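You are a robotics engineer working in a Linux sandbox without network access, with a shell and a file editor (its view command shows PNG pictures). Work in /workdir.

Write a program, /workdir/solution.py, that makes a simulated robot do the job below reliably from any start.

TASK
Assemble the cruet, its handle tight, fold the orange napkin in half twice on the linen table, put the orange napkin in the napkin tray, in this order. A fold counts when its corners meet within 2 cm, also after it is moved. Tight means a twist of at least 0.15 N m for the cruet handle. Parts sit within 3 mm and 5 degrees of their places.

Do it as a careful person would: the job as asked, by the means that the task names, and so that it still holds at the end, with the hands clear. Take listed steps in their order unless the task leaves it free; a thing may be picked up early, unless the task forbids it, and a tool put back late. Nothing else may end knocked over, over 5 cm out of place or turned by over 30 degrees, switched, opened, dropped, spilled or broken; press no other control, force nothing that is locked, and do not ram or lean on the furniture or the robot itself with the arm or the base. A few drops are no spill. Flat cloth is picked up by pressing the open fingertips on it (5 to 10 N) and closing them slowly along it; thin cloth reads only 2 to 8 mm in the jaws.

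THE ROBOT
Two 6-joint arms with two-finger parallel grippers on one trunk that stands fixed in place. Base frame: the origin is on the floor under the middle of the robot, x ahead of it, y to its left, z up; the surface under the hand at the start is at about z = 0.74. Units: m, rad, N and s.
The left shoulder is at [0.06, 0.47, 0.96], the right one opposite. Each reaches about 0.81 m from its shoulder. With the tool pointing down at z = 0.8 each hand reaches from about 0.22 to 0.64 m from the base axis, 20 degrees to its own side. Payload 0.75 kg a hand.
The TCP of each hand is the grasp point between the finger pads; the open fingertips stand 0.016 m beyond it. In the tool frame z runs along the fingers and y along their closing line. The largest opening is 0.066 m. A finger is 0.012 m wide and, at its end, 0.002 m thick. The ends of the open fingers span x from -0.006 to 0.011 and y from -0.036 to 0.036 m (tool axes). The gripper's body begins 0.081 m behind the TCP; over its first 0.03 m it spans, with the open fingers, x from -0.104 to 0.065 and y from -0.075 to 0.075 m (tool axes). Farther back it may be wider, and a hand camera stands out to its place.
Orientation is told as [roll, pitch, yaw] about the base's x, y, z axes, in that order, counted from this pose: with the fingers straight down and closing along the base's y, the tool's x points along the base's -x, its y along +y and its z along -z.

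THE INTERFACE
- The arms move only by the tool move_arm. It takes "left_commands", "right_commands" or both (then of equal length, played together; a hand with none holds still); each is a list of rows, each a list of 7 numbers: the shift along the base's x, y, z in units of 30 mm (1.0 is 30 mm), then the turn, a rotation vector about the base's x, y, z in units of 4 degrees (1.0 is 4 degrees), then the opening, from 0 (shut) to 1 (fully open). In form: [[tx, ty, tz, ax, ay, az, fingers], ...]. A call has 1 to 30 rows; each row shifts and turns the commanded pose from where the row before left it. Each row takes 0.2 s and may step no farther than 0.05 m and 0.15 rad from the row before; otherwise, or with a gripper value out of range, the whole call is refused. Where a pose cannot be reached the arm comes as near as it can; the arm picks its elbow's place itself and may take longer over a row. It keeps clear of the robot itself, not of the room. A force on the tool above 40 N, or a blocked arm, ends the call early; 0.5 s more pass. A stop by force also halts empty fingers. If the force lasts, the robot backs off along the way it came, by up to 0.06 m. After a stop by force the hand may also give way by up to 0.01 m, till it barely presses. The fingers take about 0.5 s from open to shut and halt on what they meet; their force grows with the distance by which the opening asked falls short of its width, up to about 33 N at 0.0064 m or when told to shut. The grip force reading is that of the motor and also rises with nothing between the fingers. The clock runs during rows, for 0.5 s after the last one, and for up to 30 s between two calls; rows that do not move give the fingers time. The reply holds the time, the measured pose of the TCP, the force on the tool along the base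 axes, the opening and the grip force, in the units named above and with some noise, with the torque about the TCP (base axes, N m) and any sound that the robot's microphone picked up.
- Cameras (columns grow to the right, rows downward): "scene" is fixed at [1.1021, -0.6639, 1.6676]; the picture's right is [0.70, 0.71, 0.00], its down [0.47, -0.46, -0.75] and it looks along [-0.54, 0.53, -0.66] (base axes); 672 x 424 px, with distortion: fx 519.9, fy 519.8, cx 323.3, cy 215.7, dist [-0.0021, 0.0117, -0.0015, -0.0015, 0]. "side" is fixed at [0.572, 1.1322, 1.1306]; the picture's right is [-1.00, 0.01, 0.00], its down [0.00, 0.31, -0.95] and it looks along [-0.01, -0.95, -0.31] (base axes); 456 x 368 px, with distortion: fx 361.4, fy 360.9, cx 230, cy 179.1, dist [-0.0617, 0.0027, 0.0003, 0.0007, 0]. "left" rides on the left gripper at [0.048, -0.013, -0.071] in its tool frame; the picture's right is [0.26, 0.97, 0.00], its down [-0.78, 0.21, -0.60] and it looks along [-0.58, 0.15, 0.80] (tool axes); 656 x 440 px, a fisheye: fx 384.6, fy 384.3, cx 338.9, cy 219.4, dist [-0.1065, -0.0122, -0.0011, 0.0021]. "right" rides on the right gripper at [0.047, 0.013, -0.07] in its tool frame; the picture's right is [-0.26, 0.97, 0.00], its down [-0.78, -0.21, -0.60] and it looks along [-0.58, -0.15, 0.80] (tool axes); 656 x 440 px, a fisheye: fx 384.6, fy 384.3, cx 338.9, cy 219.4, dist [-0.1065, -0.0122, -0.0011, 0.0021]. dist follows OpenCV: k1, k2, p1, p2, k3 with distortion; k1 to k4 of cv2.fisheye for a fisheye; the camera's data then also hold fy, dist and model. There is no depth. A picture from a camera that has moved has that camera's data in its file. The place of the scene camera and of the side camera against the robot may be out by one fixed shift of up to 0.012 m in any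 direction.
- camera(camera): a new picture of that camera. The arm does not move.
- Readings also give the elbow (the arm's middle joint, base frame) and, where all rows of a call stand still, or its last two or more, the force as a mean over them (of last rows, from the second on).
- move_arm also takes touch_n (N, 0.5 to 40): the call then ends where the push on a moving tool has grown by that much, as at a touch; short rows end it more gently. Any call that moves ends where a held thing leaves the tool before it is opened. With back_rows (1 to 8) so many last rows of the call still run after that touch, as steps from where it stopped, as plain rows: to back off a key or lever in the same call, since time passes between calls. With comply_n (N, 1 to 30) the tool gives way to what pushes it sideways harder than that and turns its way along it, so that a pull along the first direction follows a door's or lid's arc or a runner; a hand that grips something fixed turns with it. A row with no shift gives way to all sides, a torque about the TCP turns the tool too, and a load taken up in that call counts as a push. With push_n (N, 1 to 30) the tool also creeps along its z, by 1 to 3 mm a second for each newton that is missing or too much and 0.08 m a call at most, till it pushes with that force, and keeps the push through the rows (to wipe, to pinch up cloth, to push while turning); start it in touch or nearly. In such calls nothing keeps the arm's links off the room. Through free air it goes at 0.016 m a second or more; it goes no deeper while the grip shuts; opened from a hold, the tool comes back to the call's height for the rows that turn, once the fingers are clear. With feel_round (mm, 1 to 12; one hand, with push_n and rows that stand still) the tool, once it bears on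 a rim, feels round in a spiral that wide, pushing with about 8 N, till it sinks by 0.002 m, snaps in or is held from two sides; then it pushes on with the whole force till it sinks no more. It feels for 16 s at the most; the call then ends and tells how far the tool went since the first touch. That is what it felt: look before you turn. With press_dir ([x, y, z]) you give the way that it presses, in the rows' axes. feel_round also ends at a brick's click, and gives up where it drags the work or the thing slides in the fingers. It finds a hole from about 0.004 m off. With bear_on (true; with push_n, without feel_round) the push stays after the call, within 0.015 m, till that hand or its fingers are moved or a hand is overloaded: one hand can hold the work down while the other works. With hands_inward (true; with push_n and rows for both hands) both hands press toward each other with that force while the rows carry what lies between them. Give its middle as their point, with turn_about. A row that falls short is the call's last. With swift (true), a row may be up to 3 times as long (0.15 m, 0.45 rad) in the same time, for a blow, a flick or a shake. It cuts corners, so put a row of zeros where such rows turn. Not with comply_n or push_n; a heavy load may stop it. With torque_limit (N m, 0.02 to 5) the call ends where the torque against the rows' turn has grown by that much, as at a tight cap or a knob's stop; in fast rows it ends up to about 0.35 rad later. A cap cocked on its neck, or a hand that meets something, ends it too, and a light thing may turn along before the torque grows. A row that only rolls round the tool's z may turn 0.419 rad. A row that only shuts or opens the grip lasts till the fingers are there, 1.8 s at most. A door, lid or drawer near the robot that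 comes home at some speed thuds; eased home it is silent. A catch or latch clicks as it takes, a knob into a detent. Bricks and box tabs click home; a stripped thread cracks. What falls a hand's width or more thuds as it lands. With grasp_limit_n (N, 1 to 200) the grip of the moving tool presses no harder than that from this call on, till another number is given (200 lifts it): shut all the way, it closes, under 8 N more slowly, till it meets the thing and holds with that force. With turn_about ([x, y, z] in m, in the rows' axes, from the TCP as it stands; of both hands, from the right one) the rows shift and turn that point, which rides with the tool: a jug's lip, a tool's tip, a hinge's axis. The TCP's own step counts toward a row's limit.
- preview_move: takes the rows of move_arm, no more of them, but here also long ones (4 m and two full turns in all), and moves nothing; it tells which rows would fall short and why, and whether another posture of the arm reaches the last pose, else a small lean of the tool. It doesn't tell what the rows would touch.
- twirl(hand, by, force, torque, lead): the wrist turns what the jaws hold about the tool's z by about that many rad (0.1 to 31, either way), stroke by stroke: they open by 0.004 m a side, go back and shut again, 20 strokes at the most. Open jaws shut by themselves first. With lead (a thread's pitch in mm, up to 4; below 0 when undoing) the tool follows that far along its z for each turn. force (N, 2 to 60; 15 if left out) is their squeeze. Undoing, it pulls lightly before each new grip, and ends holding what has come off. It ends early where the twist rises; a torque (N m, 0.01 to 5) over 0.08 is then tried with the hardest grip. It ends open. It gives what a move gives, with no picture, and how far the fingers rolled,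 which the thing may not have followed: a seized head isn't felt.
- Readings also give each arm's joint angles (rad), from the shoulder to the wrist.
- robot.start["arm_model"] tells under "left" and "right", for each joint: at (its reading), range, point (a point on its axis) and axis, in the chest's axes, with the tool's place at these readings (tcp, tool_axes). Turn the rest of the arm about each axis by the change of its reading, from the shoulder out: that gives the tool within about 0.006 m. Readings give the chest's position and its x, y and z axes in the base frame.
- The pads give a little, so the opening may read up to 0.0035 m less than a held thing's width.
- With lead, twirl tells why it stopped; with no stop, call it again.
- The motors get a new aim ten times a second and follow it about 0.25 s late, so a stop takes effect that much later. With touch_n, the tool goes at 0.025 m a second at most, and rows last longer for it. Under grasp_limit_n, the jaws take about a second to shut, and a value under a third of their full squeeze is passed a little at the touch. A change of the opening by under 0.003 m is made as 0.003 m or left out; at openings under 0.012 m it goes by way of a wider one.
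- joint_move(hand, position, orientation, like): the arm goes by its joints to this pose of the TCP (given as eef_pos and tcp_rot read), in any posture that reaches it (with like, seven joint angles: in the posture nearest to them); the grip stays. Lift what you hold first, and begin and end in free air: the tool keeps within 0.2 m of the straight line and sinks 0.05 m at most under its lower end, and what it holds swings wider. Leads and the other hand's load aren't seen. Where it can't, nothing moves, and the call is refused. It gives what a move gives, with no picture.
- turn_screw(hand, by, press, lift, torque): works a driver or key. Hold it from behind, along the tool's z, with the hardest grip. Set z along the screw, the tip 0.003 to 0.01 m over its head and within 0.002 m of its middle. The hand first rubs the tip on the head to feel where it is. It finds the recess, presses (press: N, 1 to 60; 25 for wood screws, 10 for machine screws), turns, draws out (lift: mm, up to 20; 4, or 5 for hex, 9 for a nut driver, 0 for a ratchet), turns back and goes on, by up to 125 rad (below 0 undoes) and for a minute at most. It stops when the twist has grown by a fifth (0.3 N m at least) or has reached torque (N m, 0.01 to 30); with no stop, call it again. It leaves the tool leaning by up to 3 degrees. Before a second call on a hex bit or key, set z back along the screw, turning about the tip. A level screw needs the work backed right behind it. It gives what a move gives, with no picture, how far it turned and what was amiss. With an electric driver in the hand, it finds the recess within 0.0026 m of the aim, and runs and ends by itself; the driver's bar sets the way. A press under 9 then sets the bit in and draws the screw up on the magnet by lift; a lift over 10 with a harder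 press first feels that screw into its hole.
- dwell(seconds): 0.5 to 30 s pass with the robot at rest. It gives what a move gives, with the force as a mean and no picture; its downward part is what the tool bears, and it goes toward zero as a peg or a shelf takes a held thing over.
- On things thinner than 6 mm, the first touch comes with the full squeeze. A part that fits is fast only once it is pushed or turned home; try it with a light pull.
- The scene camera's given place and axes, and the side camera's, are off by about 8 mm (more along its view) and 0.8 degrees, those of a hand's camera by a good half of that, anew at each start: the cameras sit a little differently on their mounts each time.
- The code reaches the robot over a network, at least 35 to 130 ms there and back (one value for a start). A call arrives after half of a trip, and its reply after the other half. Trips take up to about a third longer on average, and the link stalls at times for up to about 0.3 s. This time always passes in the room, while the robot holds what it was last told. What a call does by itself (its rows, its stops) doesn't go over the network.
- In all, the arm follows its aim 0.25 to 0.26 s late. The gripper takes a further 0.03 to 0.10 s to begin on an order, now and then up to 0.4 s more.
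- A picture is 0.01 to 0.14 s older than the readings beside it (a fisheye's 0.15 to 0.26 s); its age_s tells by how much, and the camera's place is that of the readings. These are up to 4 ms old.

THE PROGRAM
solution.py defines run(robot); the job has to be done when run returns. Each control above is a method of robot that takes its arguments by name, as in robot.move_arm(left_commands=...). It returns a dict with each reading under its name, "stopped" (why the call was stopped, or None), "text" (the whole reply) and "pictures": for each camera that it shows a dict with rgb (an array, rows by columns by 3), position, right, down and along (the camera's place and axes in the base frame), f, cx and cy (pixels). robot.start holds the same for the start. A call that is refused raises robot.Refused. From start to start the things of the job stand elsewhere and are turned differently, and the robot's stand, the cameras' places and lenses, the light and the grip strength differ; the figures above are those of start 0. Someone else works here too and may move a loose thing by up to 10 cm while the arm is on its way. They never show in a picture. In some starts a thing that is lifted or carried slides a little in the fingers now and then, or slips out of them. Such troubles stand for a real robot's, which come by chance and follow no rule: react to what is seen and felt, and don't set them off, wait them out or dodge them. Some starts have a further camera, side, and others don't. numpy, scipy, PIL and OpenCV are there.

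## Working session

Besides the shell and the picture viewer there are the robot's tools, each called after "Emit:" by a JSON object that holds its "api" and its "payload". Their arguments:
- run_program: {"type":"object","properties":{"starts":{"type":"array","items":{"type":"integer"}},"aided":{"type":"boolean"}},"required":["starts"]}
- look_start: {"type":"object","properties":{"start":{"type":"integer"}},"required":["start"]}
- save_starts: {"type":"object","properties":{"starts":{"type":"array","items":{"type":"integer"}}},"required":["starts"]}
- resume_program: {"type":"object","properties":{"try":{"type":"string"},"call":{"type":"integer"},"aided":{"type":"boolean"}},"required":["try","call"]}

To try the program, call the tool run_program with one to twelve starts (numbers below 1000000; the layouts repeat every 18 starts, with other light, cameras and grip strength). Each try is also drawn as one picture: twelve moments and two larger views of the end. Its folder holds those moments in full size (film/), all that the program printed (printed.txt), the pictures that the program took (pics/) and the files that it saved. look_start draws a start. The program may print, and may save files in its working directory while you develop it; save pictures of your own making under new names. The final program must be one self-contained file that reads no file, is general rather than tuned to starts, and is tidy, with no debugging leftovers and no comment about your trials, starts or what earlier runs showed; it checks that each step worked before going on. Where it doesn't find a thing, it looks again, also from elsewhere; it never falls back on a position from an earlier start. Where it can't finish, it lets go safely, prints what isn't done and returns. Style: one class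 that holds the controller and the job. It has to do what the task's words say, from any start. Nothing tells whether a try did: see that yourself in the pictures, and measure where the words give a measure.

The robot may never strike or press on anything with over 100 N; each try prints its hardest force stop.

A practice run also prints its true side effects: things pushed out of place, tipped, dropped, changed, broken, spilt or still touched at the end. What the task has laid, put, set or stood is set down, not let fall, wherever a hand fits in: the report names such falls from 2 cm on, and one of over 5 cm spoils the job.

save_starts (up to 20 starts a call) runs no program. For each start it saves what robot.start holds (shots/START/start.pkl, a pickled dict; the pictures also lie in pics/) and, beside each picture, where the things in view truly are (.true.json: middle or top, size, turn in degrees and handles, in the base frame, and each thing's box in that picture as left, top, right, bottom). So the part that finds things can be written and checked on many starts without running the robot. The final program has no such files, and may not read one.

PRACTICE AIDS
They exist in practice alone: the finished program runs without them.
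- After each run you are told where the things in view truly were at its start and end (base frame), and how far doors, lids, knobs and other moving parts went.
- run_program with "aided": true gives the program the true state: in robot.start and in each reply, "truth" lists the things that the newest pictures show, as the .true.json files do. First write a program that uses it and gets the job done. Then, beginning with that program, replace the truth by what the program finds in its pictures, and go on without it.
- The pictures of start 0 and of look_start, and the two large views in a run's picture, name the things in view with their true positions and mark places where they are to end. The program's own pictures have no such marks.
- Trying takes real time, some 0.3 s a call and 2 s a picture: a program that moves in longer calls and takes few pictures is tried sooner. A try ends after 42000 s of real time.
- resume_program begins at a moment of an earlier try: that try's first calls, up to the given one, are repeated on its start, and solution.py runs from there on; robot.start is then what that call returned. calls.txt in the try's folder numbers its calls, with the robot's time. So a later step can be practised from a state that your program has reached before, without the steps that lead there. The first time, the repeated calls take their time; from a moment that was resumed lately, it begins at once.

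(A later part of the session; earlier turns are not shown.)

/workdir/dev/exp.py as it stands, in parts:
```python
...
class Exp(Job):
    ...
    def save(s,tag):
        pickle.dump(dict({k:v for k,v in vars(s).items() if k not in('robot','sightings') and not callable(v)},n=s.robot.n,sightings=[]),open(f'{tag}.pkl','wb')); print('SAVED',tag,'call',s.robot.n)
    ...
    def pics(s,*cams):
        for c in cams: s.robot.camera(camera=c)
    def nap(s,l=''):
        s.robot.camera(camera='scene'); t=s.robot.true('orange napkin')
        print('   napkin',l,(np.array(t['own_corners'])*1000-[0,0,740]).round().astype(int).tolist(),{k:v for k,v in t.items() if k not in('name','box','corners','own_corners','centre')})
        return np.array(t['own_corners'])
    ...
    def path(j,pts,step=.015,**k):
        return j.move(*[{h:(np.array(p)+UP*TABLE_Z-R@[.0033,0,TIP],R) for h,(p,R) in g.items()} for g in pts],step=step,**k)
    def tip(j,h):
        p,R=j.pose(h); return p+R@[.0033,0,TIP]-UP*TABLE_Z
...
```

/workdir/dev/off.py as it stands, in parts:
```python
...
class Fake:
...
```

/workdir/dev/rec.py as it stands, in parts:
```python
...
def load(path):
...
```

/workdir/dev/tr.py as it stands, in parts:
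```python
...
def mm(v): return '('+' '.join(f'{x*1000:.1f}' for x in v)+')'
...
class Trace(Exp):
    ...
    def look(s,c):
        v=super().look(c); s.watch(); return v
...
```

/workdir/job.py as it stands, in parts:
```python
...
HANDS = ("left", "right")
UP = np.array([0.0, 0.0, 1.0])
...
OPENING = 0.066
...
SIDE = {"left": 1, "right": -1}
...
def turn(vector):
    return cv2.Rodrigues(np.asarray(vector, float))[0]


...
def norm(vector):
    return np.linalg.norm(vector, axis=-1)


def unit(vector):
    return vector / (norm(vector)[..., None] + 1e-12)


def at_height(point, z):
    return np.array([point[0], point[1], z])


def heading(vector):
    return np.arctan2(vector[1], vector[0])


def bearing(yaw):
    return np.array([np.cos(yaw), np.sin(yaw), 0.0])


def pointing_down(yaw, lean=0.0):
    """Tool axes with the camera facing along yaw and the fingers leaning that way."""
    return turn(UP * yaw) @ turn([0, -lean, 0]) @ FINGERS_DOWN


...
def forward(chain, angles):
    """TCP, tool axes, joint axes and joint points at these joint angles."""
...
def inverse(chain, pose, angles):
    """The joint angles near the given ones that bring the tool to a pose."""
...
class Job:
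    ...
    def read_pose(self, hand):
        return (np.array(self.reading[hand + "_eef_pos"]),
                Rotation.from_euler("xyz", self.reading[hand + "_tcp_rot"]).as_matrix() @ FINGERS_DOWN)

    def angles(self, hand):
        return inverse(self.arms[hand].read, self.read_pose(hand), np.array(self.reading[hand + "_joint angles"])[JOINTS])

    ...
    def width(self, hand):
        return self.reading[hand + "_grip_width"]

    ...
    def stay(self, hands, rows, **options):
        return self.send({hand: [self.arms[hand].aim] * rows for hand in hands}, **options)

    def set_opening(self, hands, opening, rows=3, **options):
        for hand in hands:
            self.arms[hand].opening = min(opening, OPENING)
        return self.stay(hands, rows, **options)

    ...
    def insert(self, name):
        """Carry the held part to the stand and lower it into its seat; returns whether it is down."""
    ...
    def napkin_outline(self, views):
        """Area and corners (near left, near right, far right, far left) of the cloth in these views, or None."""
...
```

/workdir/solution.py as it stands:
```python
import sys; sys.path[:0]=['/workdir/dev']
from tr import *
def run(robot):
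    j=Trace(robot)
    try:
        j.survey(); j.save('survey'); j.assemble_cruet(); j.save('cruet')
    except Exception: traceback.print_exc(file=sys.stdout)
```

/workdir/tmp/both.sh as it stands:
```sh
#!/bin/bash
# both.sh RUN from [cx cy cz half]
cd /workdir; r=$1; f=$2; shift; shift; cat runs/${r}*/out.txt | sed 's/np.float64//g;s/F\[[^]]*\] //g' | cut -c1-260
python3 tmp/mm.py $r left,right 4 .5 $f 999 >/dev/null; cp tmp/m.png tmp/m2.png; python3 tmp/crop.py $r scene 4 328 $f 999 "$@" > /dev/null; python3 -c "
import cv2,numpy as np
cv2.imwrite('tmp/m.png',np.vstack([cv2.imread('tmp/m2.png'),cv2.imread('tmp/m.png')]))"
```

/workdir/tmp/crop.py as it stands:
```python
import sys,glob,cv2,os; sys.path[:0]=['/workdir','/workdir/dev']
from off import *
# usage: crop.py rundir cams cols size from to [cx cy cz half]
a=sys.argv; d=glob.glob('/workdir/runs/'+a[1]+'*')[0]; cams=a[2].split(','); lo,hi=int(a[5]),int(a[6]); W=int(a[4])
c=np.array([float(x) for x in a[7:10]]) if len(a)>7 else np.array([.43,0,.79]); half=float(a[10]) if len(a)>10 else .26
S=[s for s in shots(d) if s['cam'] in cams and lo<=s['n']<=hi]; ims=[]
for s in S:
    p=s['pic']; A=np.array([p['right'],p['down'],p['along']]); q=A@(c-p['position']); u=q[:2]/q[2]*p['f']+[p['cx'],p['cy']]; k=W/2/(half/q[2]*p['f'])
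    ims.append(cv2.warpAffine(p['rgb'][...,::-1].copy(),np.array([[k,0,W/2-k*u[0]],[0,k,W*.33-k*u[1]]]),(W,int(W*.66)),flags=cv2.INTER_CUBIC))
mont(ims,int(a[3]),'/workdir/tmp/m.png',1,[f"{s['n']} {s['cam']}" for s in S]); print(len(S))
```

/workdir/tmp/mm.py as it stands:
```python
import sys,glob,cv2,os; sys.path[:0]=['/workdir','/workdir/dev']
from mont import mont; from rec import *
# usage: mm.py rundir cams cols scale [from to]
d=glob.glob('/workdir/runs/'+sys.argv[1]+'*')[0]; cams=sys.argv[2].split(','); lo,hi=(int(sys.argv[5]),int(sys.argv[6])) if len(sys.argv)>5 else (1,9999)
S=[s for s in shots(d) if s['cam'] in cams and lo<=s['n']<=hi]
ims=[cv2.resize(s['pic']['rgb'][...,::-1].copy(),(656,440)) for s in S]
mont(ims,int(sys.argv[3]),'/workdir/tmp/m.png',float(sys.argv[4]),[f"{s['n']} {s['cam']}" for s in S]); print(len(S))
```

View /workdir/tmp/m.png

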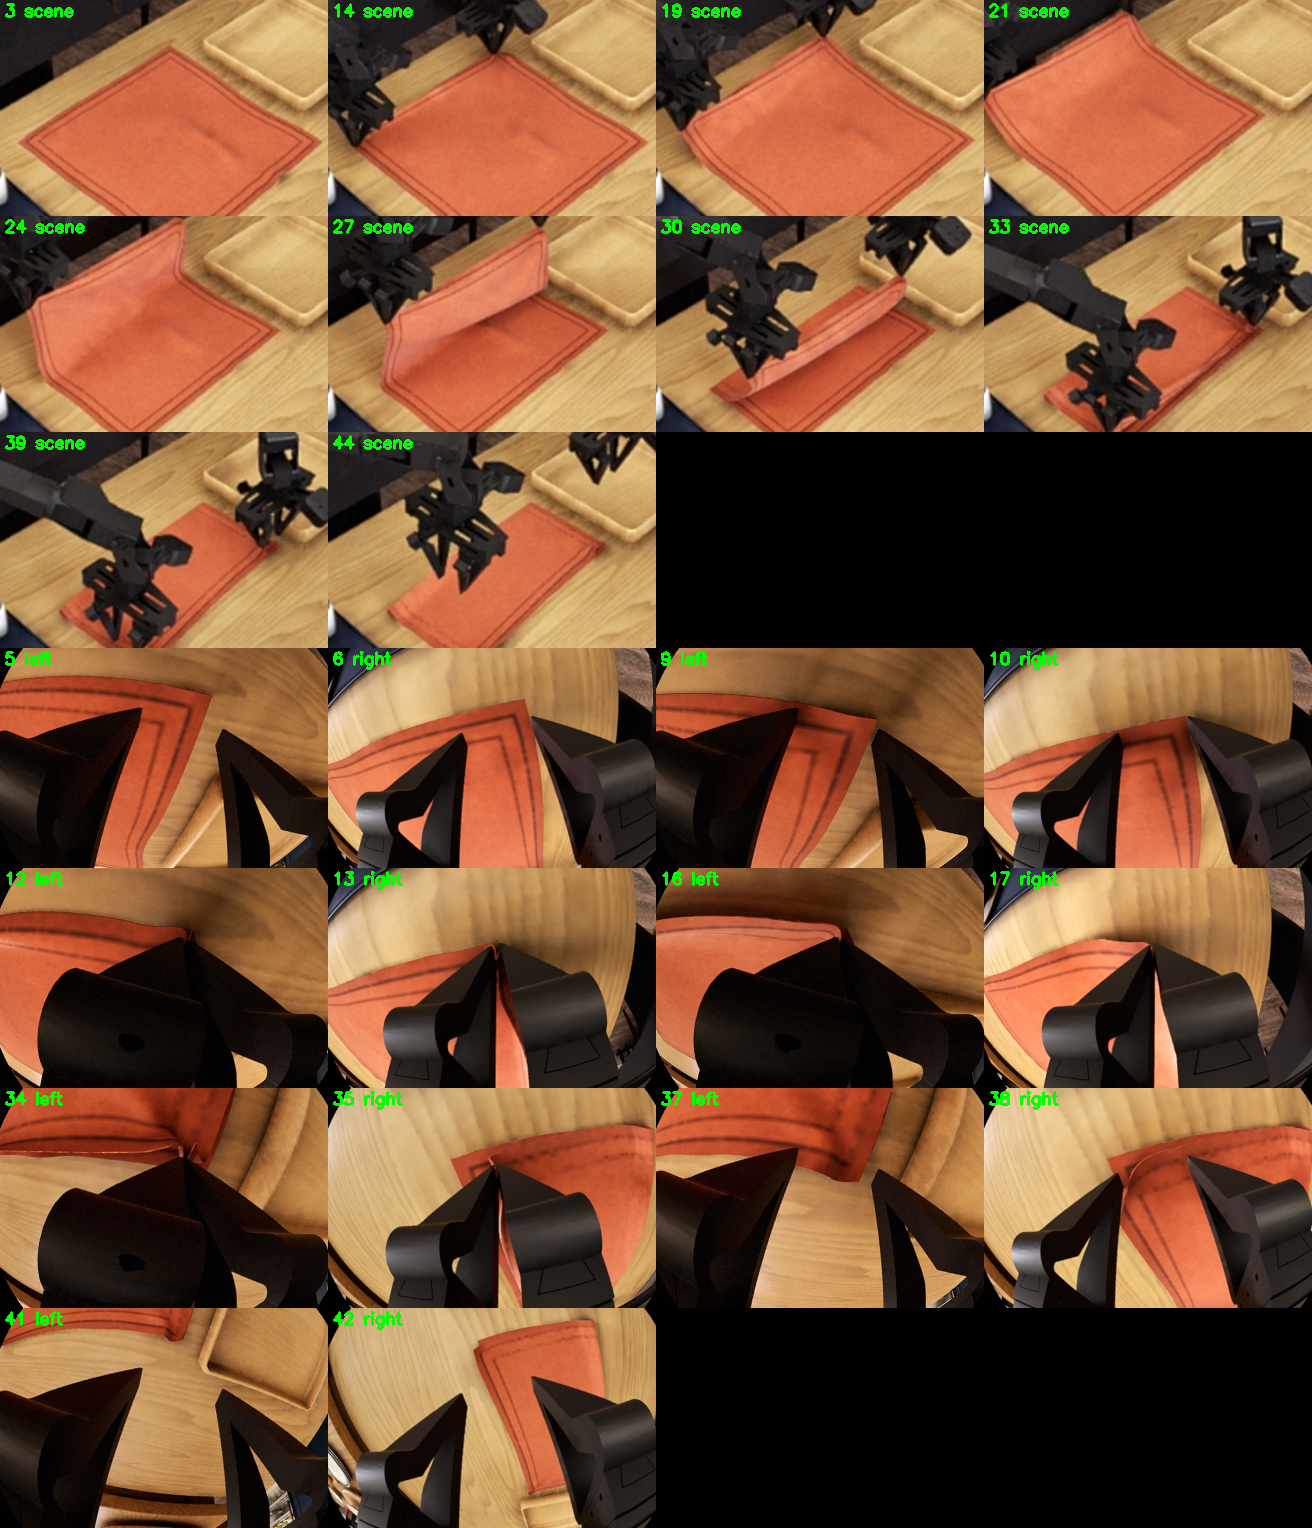

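```bash
cd /workdir && cat > tmp/r1.py <<'EOF'
import sys; sys.path.insert(0,'dev')
from off import *
import pickle
st=pickle.load(open('shots/0/start.pkl','rb')); j=Job(Fake(st))
print(np.round(st['arm_model']['left']['range'],2).tolist()); print((j.arms['left'].read.points*1000).round().tolist(), j.arms['left'].read.tcp*1000)
ch=j.arms['left'].read
for lean in (0,10,20,30,40,50):
    o=[]
    for d in np.arange(.56,.80,.02):
        yaw=-1.1; R=pointing_down(-np.pi/2,np.radians(lean)); p=np.array([.06,.47,.745])+d*bearing(yaw)-R[:,2]*TIP
        q=inverse(ch,(p,R),j.angles('left')); e=norm(forward(ch,q)[0]-p)
        o.append('%.2f:%s'%(d,'%5.2f'%q[2] if e<1e-4 else '  -  '))
    print(lean,*o)
print(j.angles('left'))
EOF
python3 tmp/r1.py; cat runs/005_start0/solution.py | tail -42; cat runs/012_start0/solution.py | tail -30
```

```text
[[-3.05, 3.05], [-1.82, 1.22], [0.0, 0.0], [0.03, 3.11], [-3.05, 3.05], [-1.83, 2.2], [-3.05, 3.05]]
[[60.0, 470.0, 912.0], [60.0, 470.0, 960.0], [194.0, 260.0, 1138.0], [301.0, 93.0, 1160.0], [354.0, 9.0, 1171.0], [353.0, 11.0, 1066.0]] [ 351.6   13.2  971.3]
0 0.56: 0.98 0.58: 0.78 0.60: 0.47 0.62:  -   0.64:  -   0.66:  -   0.68:  -   0.70:  -   0.72:  -   0.74:  -   0.76:  -   0.78:  -  
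10 0.56: 1.23 0.58: 1.09 0.60: 0.92 0.62: 0.70 0.64:  -   0.66:  -   0.68:  -   0.70:  -   0.72:  -   0.74:  -   0.76:  -   0.78:  -  
20 0.56: 1.42 0.58: 1.30 0.60: 1.17 0.62: 1.02 0.64: 0.83 0.66: 0.57 0.68:  -   0.70:  -   0.72:  -   0.74:  -   0.76:  -   0.78:  -  
30 0.56: 1.58 0.58: 1.47 0.60: 1.35 0.62: 1.23 0.64: 1.09 0.66: 0.92 0.68: 0.70 0.70:  -   0.72:  -   0.74:  -   0.76:  -   0.78:  -  
40 0.56: 1.69 0.58: 1.60 0.60: 1.49 0.62: 1.38 0.64: 1.26 0.66: 1.12 0.68: 0.96 0.70: 0.76 0.72: 0.43 0.74:  -   0.76:  -   0.78:  -  
50 0.56: 1.78 0.58: 1.68 0.60: 1.59 0.62: 1.48 0.64: 1.37 0.66: 1.25 0.68: 1.11 0.70: 0.95 0.72: 0.75 0.74: 0.41 0.76:  -   0.78:  -  
[ 1.0  0.8  0.7  0.0  1.7  1.0]
import sys; sys.path[:0]=['/workdir/dev']
from exp import *
def run(robot):
    j=Exp(robot)
    for h in HANDS: j.reset_aim(h)
    C=j.nap()
    u=unit(C[3]+C[2]-C[0]-C[1]); v=np.cross(UP,u); yaw=np.arctan2(u[1],u[0])
    # left closes along the edge, right across it
    R=dict(left=pointing_down(yaw),right=pointing_down(yaw+np.pi/2))
    P=dict(left=C[0]+u*.012-v*.025,right=C[1]+u*.018+v*.012)
    def at(P,z,d=0): return {h:(at_height(P[h]+d,TABLE_Z+TIP+z),R[h]) for h in HANDS}
    for h in HANDS: j.arms[h].opening=.04
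    j.move(at(P,.16),at(P,.03)); j.sh('above'); j.pics('left','right')
    j.move(at(P,.004),step=.006); j.sh('near')
    j.stay(HANDS,8,push_n=7); j.sh('push'); j.pics('left','right')
    rows=[[0]*6+[w/OPENING] for w in np.linspace(.04,0,12)]+[[0]*7]*2
    j.reading=j.robot.move_arm(left_commands=rows,right_commands=rows,push_n=7)
    for h in HANDS: j.arms[h].opening=0; j.arms[h].aim=j.read_pose(h)
    j.sh('shut'); j.pics('left','right'); j.nap()
    j.move(at(P,.04),step=.01); j.sh('lift'); j.pics('left','right','side'); j.nap()
    j.move(at(P,.06,-u*.07),step=.015); j.sh('drag'); C=j.nap()
    Q=dict(left=C[3]-u*.012-v*.025,right=C[2]-u*.018+v*.012); P={h:P[h]-u*.07 for h in HANDS}
    for t,z in((.3,.13),(.55,.15),(.8,.09),(1,.02)):
        j.move(at({h:P[h]+(Q[h]-P[h])*t for h in HANDS},z),step=.015); j.sh(t); j.pics('side'); j.nap()
    j.pics('left','right')
    j.set_opening(HANDS,.04); j.sh('open'); j.pics('left','right'); j.nap()
    j.move(at(Q,.15)); j.pics('left','right','side'); j.nap()
import sys; sys.path[:0]=['/workdir/dev']
from exp import *
def run(robot):
    j=Exp(robot,'009_start0/survey')
    T=j.nap(); C=np.array([j.marks[i] for i in range(4)]); off=(C-T).mean(0)-UP*.741
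    u=unit(C[3]+C[2]-C[0]-C[1]); v=np.cross(UP,u); yaw=heading(u); C[:,2]=0
    R=pointing_down(yaw)
    P=dict(left=C[0]+u*.012-v*.044,right=C[1]+u*.012+v*.044)
    j.tips({h:(P[h]+UP*.15,R) for h in HANDS},.04)
    j.pinch1({h:(P[h],R) for h in HANDS},shift={h:-v*SIDE[h]*.022 for h in HANDS}); j.nap()
    def go(x,z,lean=0,pic=1):
        j.tips({h:([x,.112*SIDE[h],z],pointing_down(0,lean)) for h in HANDS},.02); j.sh((x,z)); 
        if pic: return j.nap()
    go(.28,.05); go(.24,.2); go(.2,.36); go(.24,.345); go(.30,.29); C=go(.42,.18)+off
    x=C[2:,0].mean()+.012
    go(x+.08,.1); go(x+.02,.04); go(x,.012); j.pics('left','right')
    j.set_opening(HANDS,.05); j.sh('open'); j.pics('left','right'); j.nap()
    go(x,.12); j.pics('left','right'); j.save('fold1')
```

```bash
cd /workdir
cat > dev/nap.py <<'EOF'
"""truth-based napkin experiments; heights relative to the table"""
from tr import *
SH={h:np.array([.06,.47*SIDE[h],0]) for h in HANDS}
def reach(h,p,yaw,least=0.):
    d=norm(at_height(p,0)-SH[h]); return pointing_down(yaw,max(least,np.arcsin(np.clip((d-.585)/.185,-1,.72))))
class Nap(Trace):
    def setup(j):
        T=j.nap(); j.off=(np.array([j.marks[i] for i in range(4)])-T).mean(0)*[1,1,0]
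    def C(j,l=''): return (j.nap(l)+j.off)*[1,1,0]
    def pinch(j,goals,w=.044,n=7):
        H=list(goals)
        for h in H: j.arms[h].opening=w
        j.path([{h:(at_height(p,.06),R) for h,(p,R) in goals.items()}],.035); j.path([{h:(at_height(p,.006),R) for h,(p,R) in goals.items()}],.01)
        j.stay(H,6,push_n=n); print('  push',*[mm(j.tip(h)-goals[h][0]) for h in H]); j.pics(*H)
        j.reading=j.robot.move_arm(push_n=n,**{h+'_commands':[[0]*6+[x/OPENING] for x in np.linspace(w,0,6)[1:]]+[[0]*7]*2 for h in H})
        for h in H: j.arms[h].opening=0; j.arms[h].aim=j.read_pose(h)
        print('  shut',*[mm(j.tip(h)-goals[h][0])+f' w{j.width(h)}' for h in H])
    def fold1(j,inset=.012,side=.018,far=.415,yc=.01,zr=.02,short=.012):
        C=j.C(); u=unit(C[3]+C[2]-C[0]-C[1]); v=np.cross(UP,u)
        P=dict(left=C[0]+u*inset-v*side,right=C[1]+u*inset+v*side); half=norm(P['left']-P['right'])/2-.022
        j.path([{h:(P[h]+UP*.15,pointing_down(heading(u))) for h in HANDS}],.04)
        j.pinch({h:(P[h],pointing_down(heading(u))) for h in HANDS})
        def at(c,yaw,z): return {h:(at_height(c+SIDE[h]*half*bearing(yaw+np.pi/2),z),pointing_down(yaw)) for h in HANDS}
        c=(P['left']+P['right'])/2; x=far-.185
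        j.path([at(c,heading(u),.04)],.012); j.pics(*HANDS)
        j.path([at([x,yc,0],0,.15),at([x,yc,0],0,.2)],.015); C=j.C('z.2')
        for z in(.23,.26,.29):
            if C[2:,0].mean()>far+.01: j.path([at([x,yc,0],0,z)],.015); C=j.C(z)
        v=unit(C[3]-C[2]); u=np.cross(v,UP); e=C[2:].mean(0)-u*short
        j.path([at(e-u*b,heading(u),z) for b,z in((.17,.17),(.11,.135),(.055,.085),(.01,.04),(0,zr))],.015); print('  w',j.width('left'),j.width('right')); j.pics(*HANDS); j.C('down')
        j.set_opening(HANDS,.05); j.pics(*HANDS); j.C('open')
        j.path([at(e,heading(u),.1)],.02); j.pics(*HANDS); return j.C('fold1')
    def fold2(j,inset=.014,side=.018,zr=.025,short=.012):
        C=j.C(); a=(C[0]+C[3])/2; b=(C[1]+C[2])/2; u=unit(b-a); v=np.cross(UP,u)
        N=j.napkin_outline([j.look('scene')]); print('outline',N.corners)
        P=dict(left=a+u*inset-v*side,right=a+u*inset-v*(.172-side)); Y=dict(left=heading(u),right=heading(-u))
        j.path([{h:(P[h]+UP*.12+v*SIDE[h]*.03,reach(h,P[h],Y[h],.3)) for h in HANDS}],.04); j.pics('scene',*HANDS)
        j.pinch({h:(P[h],reach(h,P[h],Y[h],.3)) for h in HANDS}); j.pics('scene','side')
        c=(P['left']+P['right'])/2; half=norm(P['left']-P['right'])/2-.015
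        def at(c,z):
            Q={h:at_height(c+SIDE[h]*half*v,z) for h in HANDS}; return {h:(Q[h],turn(-u*SIDE[h]*.25)@reach(h,Q[h],Y[h],.3)) for h in HANDS}
        j.path([at(c+u*.015,.04)],.012); j.pics(*HANDS); j.C('lift')
        e=c+u*((b-c)@u-short)
        j.path([at(e-u*k,z) for k,z in((.25,.11),(.17,.155))],.015); j.pics('side'); j.C('top')
        j.path([at(e-u*k,z) for k,z in((.11,.135),(.055,.085),(.01,.04),(0,zr))],.015); print('  w',j.width('left'),j.width('right')); j.pics(*HANDS); j.C('down')
        j.set_opening(HANDS,.05); j.pics(*HANDS); j.C('open')
        j.path([at(e,.1)],.02); j.pics(*HANDS); return j.C('fold2')
EOF
cat > solution.py <<'EOF'
import sys; sys.path[:0]=['/workdir/dev']
from nap import *
def run(robot):
    j=Nap(robot,'009_start0/survey'); j.setup()
    j.fold1(); j.save('fold1'); j.fold2(); j.save('fold2')
EOF
```

```text
(no output)
```

Emit:
{"api": "resume_program", "payload": {"try": "009_start0", "call": 25, "aided": true}}

```text
start 0: the program ran to its end; ended at 82 s after 61 calls; force stops 0; side effects: none; picture: runs/024_start0/film.png
truly, at the start (base frame, m): salt pot middle [0.355, -0.272, 0.775], turned -90.0 degrees; pepper pot middle [0.355, -0.342, 0.775], turned -90.0 degrees; oregano pot middle [0.433, -0.45, 0.775], turned -90.0 degrees; mustard pot middle [0.352, -0.418, 0.775], turned -90.0 degrees; cruet column middle [0.5, -0.45, 0.771], turned -90.0 degrees; cruet handle middle [0.55, -0.42, 0.764], turned -90.0 degrees; orange napkin middle [0.452, 0.001, 0.741], its own corners [[0.273, 0.178, 0.741], [0.278, -0.178, 0.741], [0.629, -0.172, 0.741], [0.625, 0.174, 0.741]], 98% lying open; linen table top [0.545, -0.02, 0.74], turned -90.0 degrees; napkin tray top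 [0.445, 0.32, 0.745], turned -90.0 degrees; cruet tray middle [0.445, -0.36, 0.746], turned -90.0 degrees; cruet stand middle [0.489, -0.324, 0.783], turned -90.0 degrees; napkin tray middle [0.445, 0.32, 0.755], turned -90.0 degrees
truly, at the end (base frame, m): salt pot middle [0.355, -0.272, 0.775], turned -90.0 degrees; pepper pot middle [0.355, -0.342, 0.775], turned -90.0 degrees; oregano pot middle [0.433, -0.45, 0.775], turned -90.0 degrees; mustard pot middle [0.352, -0.418, 0.775], turned -90.0 degrees; cruet column middle [0.5, -0.45, 0.771], turned -90.0 degrees; cruet handle middle [0.55, -0.42, 0.764], turned -90.0 degrees; orange napkin middle [0.36, -0.067, 0.746], its own corners [[0.389, -0.209, 0.748], [0.382, -0.152, 0.743], [0.405, -0.16, 0.741], [0.491, 0.028, 0.741]], 32% lying open; linen table top [0.545, -0.02, 0.74], turned -90.0 degrees; napkin tray top [0.445, 0.32, 0.745], turned -90.0 degrees; cruet stand middle [0.489, -0.324, 0.783], turned -90.0 degrees; cruet tray middle [0.445, -0.36, 0.746], turned -90.0 degrees
```

```bash
cd /workdir && tmp/both.sh 024 26 .36 0 .79 .28
```

```text
   napkin  [[273, 178, 1], [278, -178, 1], [629, -172, 1], [625, 174, 1]] {'top_z': 0.752, 'lies_open': 0.98}
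   napkin  [[273, 178, 1], [278, -178, 1], [629, -172, 1], [625, 174, 1]] {'top_z': 0.752, 'lies_open': 0.98}
  push (0.9 -2.2 -2.3) (-0.3 -0.8 1.2)
  shut (-2.5 -11.1 -2.1) w0.0019 (1.0 8.0 1.2) w0.0019
  !! [38] orange napkin (452.0 1.0 741.0) -> (319.0 10.0 819.0) None tilt None
   napkin z.2 [[224, 159, 199], [226, -136, 197], [454, -165, 1], [453, 182, 1]] {'top_z': 0.953, 'lies_open': 0.62}
  !! [40] orange napkin (319.0 10.0 819.0) -> (301.0 11.0 840.0) None tilt None
   napkin 0.23 [[226, 160, 230], [224, -136, 227], [418, -164, 1], [420, 182, 1]] {'top_z': 0.985, 'lies_open': 0.52}
  !! [42] orange napkin (301.0 11.0 840.0) -> (357.0 10.0 743.0) None tilt None
  w 0.0019 0.0019
   napkin down [[400, 157, 19], [398, -138, 15], [419, -164, 1], [419, 183, 1]] {'top_z': 0.773, 'lies_open': 0.45}
   napkin open [[401, 174, 3], [394, -151, 5], [419, -164, 1], [419, 183, 1]] {'top_z': 0.757, 'lies_open': 0.45}
   napkin fold1 [[401, 174, 3], [394, -151, 5], [419, -164, 1], [419, 183, 1]] {'top_z': 0.758, 'lies_open': 0.45}
SAVED fold1 call 53
   napkin  [[401, 174, 3], [394, -151, 5], [419, -164, 1], [419, 183, 1]] {'top_z': 0.758, 'lies_open': 0.45}
outline [[ 0.266  0.192  0.741]
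 [ 0.272 -0.162  0.741]
 [ 0.418 -0.162  0.741]
 [ 0.426  0.176  0.741]]
  push (5.1 3.2 0.8) (6.7 3.8 4.0)
  shut (3.3 -1.4 0.1) w0.0016 (12.1 4.8 2.8) w0.0
   napkin lift [[398, 174, 39], [381, -145, 4], [405, -160, 1], [432, 174, 1]] {'top_z': 0.786, 'lies_open': 0.44}
  !! [72] orange napkin (357.0 10.0 743.0) -> (358.0 -8.0 764.0) None tilt None
   napkin top [[424, 24, 155], [381, -145, 5], [405, -160, 1], [423, 184, 2]] {'top_z': 0.899, 'lies_open': 0.36}
  ** [75]  left hand out of reach, approached as far as the arm can: row 14 (row 14: joint 2 at its end (1 is at the shoulder); short by 0.01 m and 0.017 rad)
  !! [75] orange napkin (358.0 -8.0 764.0) -> (362.0 -63.0 753.0) None tilt None
  w 0.0014 0.0
   napkin down [[420, -144, 90], [382, -146, 5], [405, -160, 1], [491, 28, 1]] {'top_z': 0.845, 'lies_open': 0.3}
   napkin open [[389, -209, 8], [382, -152, 3], [405, -160, 1], [491, 28, 1]] {'top_z': 0.772, 'lies_open': 0.32}
  ** [83]  left hand out of reach, approached as far as the arm can: row 1 (row 1: joint 2 at its end (1 is at the shoulder); short by 0.025 m and 0.035 rad)
   napkin fold2 [[389, -209, 8], [382, -152, 3], [405, -160, 1], [491, 28, 1]] {'top_z': 0.772, 'lies_open': 0.32}
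SAVED fold2 call 86
```

View /workdir/tmp/m.png

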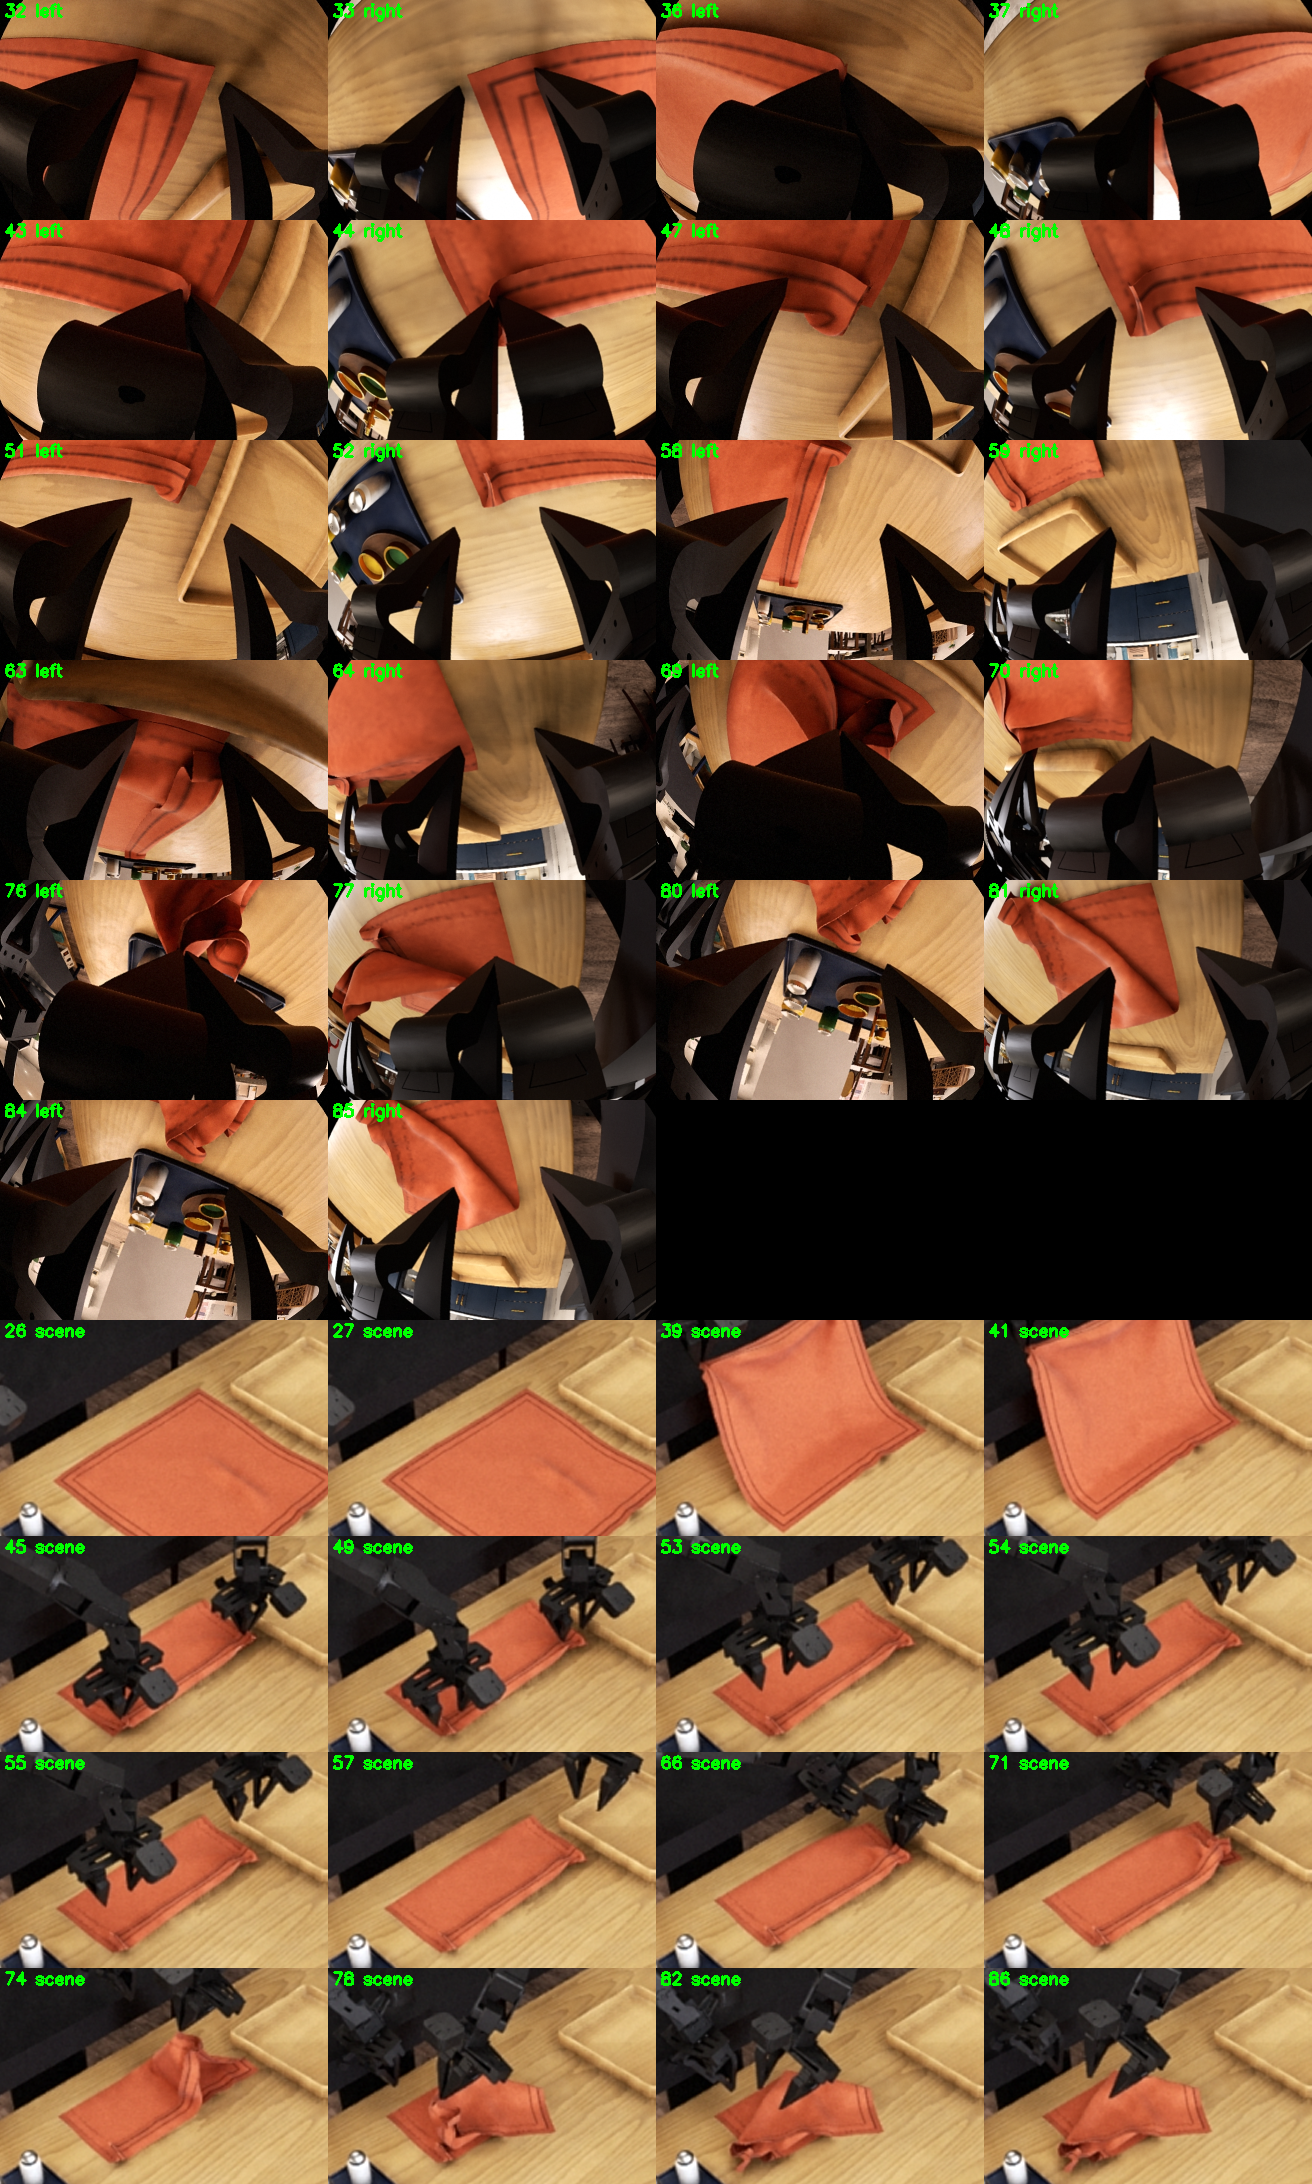

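```bash
cd /workdir; grep napkin runs/012_start0/out.txt | cut -c1-110; python3 - <<'EOF'
s=open('dev/nap.py').read(); s=s[:s.index('    def fold1')]+'''    def fold1(j,inset=.012,side=.018,near=.25,yc=-.04,zr=.015,short=.012):
        C=j.C(); u=unit(C[3]+C[2]-C[0]-C[1]); v=np.cross(UP,u)
        P=dict(left=C[0]+u*inset-v*side,right=C[1]+u*inset+v*side); half=norm(P['left']-P['right'])/2-.014
        j.path([{h:(P[h]+UP*.15,pointing_down(heading(u))) for h in HANDS}],.04)
        j.pinch({h:(P[h],pointing_down(heading(u))) for h in HANDS})
        def at(c,yaw,z): return {h:(at_height(c+SIDE[h]*half*bearing(yaw+np.pi/2),z),pointing_down(yaw)) for h in HANDS}
        c=(P['left']+P['right'])/2
        j.path([at(c,heading(u),.04)],.012)
        j.path([at([near+x,yc,0],0,z) for x,z in((0,.2),(-.03,.36))],.02); j.C('hang')
        j.path([at([near+x,yc,0],0,z) for x,z in((.01,.335),(.07,.285),(.19,.175))],.015); C=j.C('laid')
        v=unit(C[3]-C[2]); u=np.cross(v,UP); e=C[2:].mean(0)+u*short
        j.path([at(e+u*b,heading(u),z) for b,z in((.15,.16),(.1,.125),(.05,.08),(.01,.035),(0,zr))],.015); print('  w',j.width('left'),j.width('right')); j.pics(*HANDS); j.C('down')
        j.set_opening(HANDS,.05); j.pics(*HANDS)
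        j.path([at(e,heading(u),.1)],.02); return j.C('fold1')
    def fold2(j,inset=.014,side=.018,zr=.018,short=.014):
        C=j.C(); a=(C[0]+C[3])/2; b=(C[1]+C[2])/2; u=unit(b-a); v=np.cross(UP,u)
        a=u*max(C[0]@u,C[3]@u)+v*min(C[0]@v,C[3]@v)
        N=j.napkin_outline([j.look('scene')]); W=((N.points-a)@v)[np.abs((N.points-a)@u-.03)<.02].max(); print('outline',N.corners.tolist(),W)
        P=dict(right=a+u*inset+v*side,left=a+u*inset+v*(W-side)); Y=dict(left=heading(u),right=heading(-u))
        j.path([{h:(P[h]+UP*.12+v*SIDE[h]*.03,reach(h,P[h],Y[h],.35)) for h in HANDS}],.04)
        j.pinch({h:(P[h],reach(h,P[h],Y[h],.35)) for h in HANDS})
        c=(P['left']+P['right'])/2; half=norm(P['left']-P['right'])/2-.01
        def at(c,z):
            Q={h:at_height(c+SIDE[h]*half*v,z) for h in HANDS}; return {h:(Q[h],reach(h,Q[h],Y[h],.35+1.5*z)) for h in HANDS}
        j.path([at(c,.04)],.012); j.pics(*HANDS); j.C('lift'); c=np.array([c[0],.07,0])
        j.path([at(c+u*x,z) for x,z in((0,.2),(-.01,.36))],.02); j.C('hang'); j.pics('side')
        j.path([at(c+u*x,z) for x,z in((.03,.335),(.09,.285),(.2,.18))],.015); C=j.C('laid')
        v=unit(np.cross(UP,u)); b=(C[1]+C[2])/2; e=b+u*short+v*(half+.024)
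        j.path([at(e+u*b,z) for b,z in((.15,.16),(.1,.125),(.05,.08),(.01,.035),(0,zr))],.015); print('  w',j.width('left'),j.width('right')); j.pics(*HANDS); j.C('down')
        j.set_opening(HANDS,.05); j.pics(*HANDS)
        j.path([at(e,.1)],.02); return j.C('fold2')
'''
open('dev/nap.py','w').write(s)
EOF
sed -i 's/left,right 4 .5 /left,right 5 .4 /; s/scene 4 328/scene 5 262/' tmp/both.sh; sed -i 's/cut -c1-260/grep -v "!!.*napkin" | sed "s\/{.top_z.: \/\/;s\/.lies_open.: \/\/" | cut -c1-200/' tmp/both.sh; cat mont.py | head -20
```

```text
   napkin  [[273, 178, 1], [278, -178, 1], [629, -172, 1], [625, 174, 1]] {'top_z': 0.752, 'lies_open': 0.98}
   napkin  [[274, 144, 1], [283, -145, 1], [628, -174, 1], [623, 176, 1]] {'top_z': 0.757, 'lies_open': 0.93}
   napkin  [[268, 116, 25], [271, -107, 21], [607, -178, 1], [609, 178, 1]] {'top_z': 0.807, 'lies_open': 0.86
   napkin  [[232, 111, 173], [231, -105, 173], [451, -185, 1], [463, 168, 1]] {'top_z': 0.955, 'lies_open': 0.
   napkin  [[188, 110, 335], [189, -106, 331], [226, -178, 57], [225, 162, 51]] {'top_z': 1.114, 'lies_open': 
   napkin  [[231, 110, 320], [231, -105, 317], [283, -179, 44], [283, 168, 37]] {'top_z': 1.099, 'lies_open': 
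   napkin  [[291, 112, 261], [289, -107, 261], [325, -172, 1], [300, 168, 1]] {'top_z': 1.043, 'lies_open': 0.
   napkin  [[411, 108, 154], [410, -108, 151], [323, -178, 1], [299, 169, 1]] {'top_z': 0.934, 'lies_open': 0.
   napkin  [[389, 114, 70], [391, -110, 71], [306, -179, 1], [299, 169, 1]] {'top_z': 0.853, 'lies_open': 0.56
   napkin  [[331, 117, 14], [331, -111, 10], [306, -179, 1], [299, 169, 1]] {'top_z': 0.794, 'lies_open': 0.53
   napkin  [[316, 110, 1], [331, -103, 1], [297, -182, 1], [298, 169, 1]] {'top_z': 0.766, 'lies_open': 0.51}
   napkin  [[317, 112, 1], [335, -110, 1], [297, -182, 1], [298, 169, 1]] {'top_z': 0.766, 'lies_open': 0.51}
   napkin  [[317, 112, 1], [335, -110, 1], [297, -182, 1], [298, 169, 1]] {'top_z': 0.766, 'lies_open': 0.51}
import cv2,numpy as np,sys
def mont(ims,cols,out,scale=1.0,labels=None):
    ims=[cv2.imread(i) if isinstance(i,str) else i for i in ims]
    ims=[cv2.resize(i,None,fx=scale,fy=scale,interpolation=cv2.INTER_AREA if scale<1 else cv2.INTER_CUBIC) for i in ims]
    h=max(i.shape[0] for i in ims); w=max(i.shape[1] for i in ims)
    rows=(len(ims)+cols-1)//cols
    M=np.zeros((rows*h,cols*w,3),np.uint8)
    for k,i in enumerate(ims):
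        r,c=divmod(k,cols); M[r*h:r*h+i.shape[0],c*w:c*w+i.shape[1]]=i
        if labels is not None: cv2.putText(M,str(labels[k]),(c*w+4,r*h+16),0,0.55,(0,255,0),2)
    cv2.imwrite(out,M)
```

Emit:
{"api": "resume_program", "payload": {"try": "009_start0", "call": 25, "aided": true}}

```text
start 0: the program ran to its end; ended at 96 s after 50 calls; force stops 0; side effects: none; picture: runs/025_start0/film.png
truly, at the start (base frame, m): salt pot middle [0.355, -0.272, 0.775], turned -90.0 degrees; pepper pot middle [0.355, -0.342, 0.775], turned -90.0 degrees; oregano pot middle [0.433, -0.45, 0.775], turned -90.0 degrees; mustard pot middle [0.352, -0.418, 0.775], turned -90.0 degrees; cruet column middle [0.5, -0.45, 0.771], turned -90.0 degrees; cruet handle middle [0.55, -0.42, 0.764], turned -90.0 degrees; orange napkin middle [0.452, 0.001, 0.741], its own corners [[0.273, 0.178, 0.741], [0.278, -0.178, 0.741], [0.629, -0.172, 0.741], [0.625, 0.174, 0.741]], 98% lying open; linen table top [0.545, -0.02, 0.74], turned -90.0 degrees; napkin tray top [0.445, 0.32, 0.745], turned -90.0 degrees; cruet tray middle [0.445, -0.36, 0.746], turned -90.0 degrees; cruet stand middle [0.489, -0.324, 0.783], turned -90.0 degrees; napkin tray middle [0.445, 0.32, 0.755], turned -90.0 degrees
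truly, at the end (base frame, m): salt pot middle [0.355, -0.272, 0.775], turned -90.0 degrees; pepper pot middle [0.355, -0.342, 0.775], turned -90.0 degrees; oregano pot middle [0.433, -0.45, 0.775], turned -90.0 degrees; mustard pot middle [0.352, -0.418, 0.775], turned -90.0 degrees; cruet column middle [0.5, -0.45, 0.771], turned -90.0 degrees; cruet handle middle [0.55, -0.42, 0.764], turned -90.0 degrees; orange napkin middle [0.41, -0.139, 0.751], its own corners [[0.294, -0.117, 0.741], [0.322, -0.076, 0.741], [0.318, -0.051, 0.741], [0.324, -0.102, 0.743]], 28% lying open; linen table top [0.545, -0.02, 0.74], turned -90.0 degrees; napkin tray top [0.445, 0.32, 0.745], turned -90.0 degrees; cruet stand middle [0.489, -0.324, 0.783], turned -90.0 degrees; cruet tray middle [0.445, -0.36, 0.746], turned -90.0 degrees
```

```bash
cd /workdir && tmp/both.sh 025 28 .33 0 .82 .28
```

```text
   napkin  [[273, 178, 1], [278, -178, 1], [629, -172, 1], [625, 174, 1]] 0.752, 0.98}
   napkin  [[273, 178, 1], [278, -178, 1], [629, -172, 1], [625, 174, 1]] 0.752, 0.98}
  push (0.9 -2.2 -2.3) (-0.3 -0.8 1.2)
  shut (-2.5 -11.1 -2.1) w0.0019 (1.0 8.0 1.2) w0.0019
   napkin hang [[213, 113, 359], [214, -191, 358], [253, -224, 51], [260, 129, 49]] 1.113, 0.17}
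   napkin laid [[434, 111, 174], [433, -191, 171], [312, -221, 1], [310, 130, 1]] 0.928, 0.48}
  w 0.0019 0.0019
   napkin down [[311, 108, 13], [315, -195, 12], [312, -222, 1], [312, 131, 1]] 0.768, 0.5}
   napkin fold1 [[308, 124, 2], [314, -209, 2], [312, -222, 1], [312, 131, 1]] 0.754, 0.51}
SAVED fold1 call 48
   napkin  [[308, 124, 2], [314, -209, 2], [312, -222, 1], [312, 131, 1]] 0.754, 0.51}
outline [[0.2960000000000002, 0.12200000000000046, 0.741], [0.3140000000000002, -0.22199999999999986, 0.741], [0.47600000000000037, -0.21599999999999986, 0.741], [0.47600000000000037, 0.13200000000000
  push (6.2 1.8 1.9) (7.1 2.9 3.3)
  shut (-0.2 -8.0 1.4) w0.0024 (17.1 6.0 3.8) w0.0022
   napkin lift [[341, 136, 57], [296, -186, 1], [299, -200, 1], [332, 133, 36]] 0.802, 0.44}
   napkin hang [[340, 94, 390], [325, 46, 70], [318, 46, 57], [333, 101, 370]] 1.13, 0.09}
   napkin laid [[336, -106, 201], [317, -49, 2], [318, -18, 1], [328, -104, 180]] 0.942, 0.21}
  ** [67]  left hand out of reach, approached as far as the arm can: row 10 (row 10: the arm is stretched; short by 0.012 m and 0.035 rad)
  w 0.0022 0.0022
   napkin down [[343, -120, 148], [322, -76, 1], [317, -52, 1], [338, -121, 126]] 0.945, 0.23}
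  ** [74]  left hand out of reach, approached as far as the arm can: row 1 (row 1: the arm is stretched; short by 0.038 m and 0.105 rad)
   napkin fold2 [[294, -117, 1], [322, -76, 1], [318, -51, 1], [324, -102, 3]] 0.814, 0.28}
SAVED fold2 call 75
```

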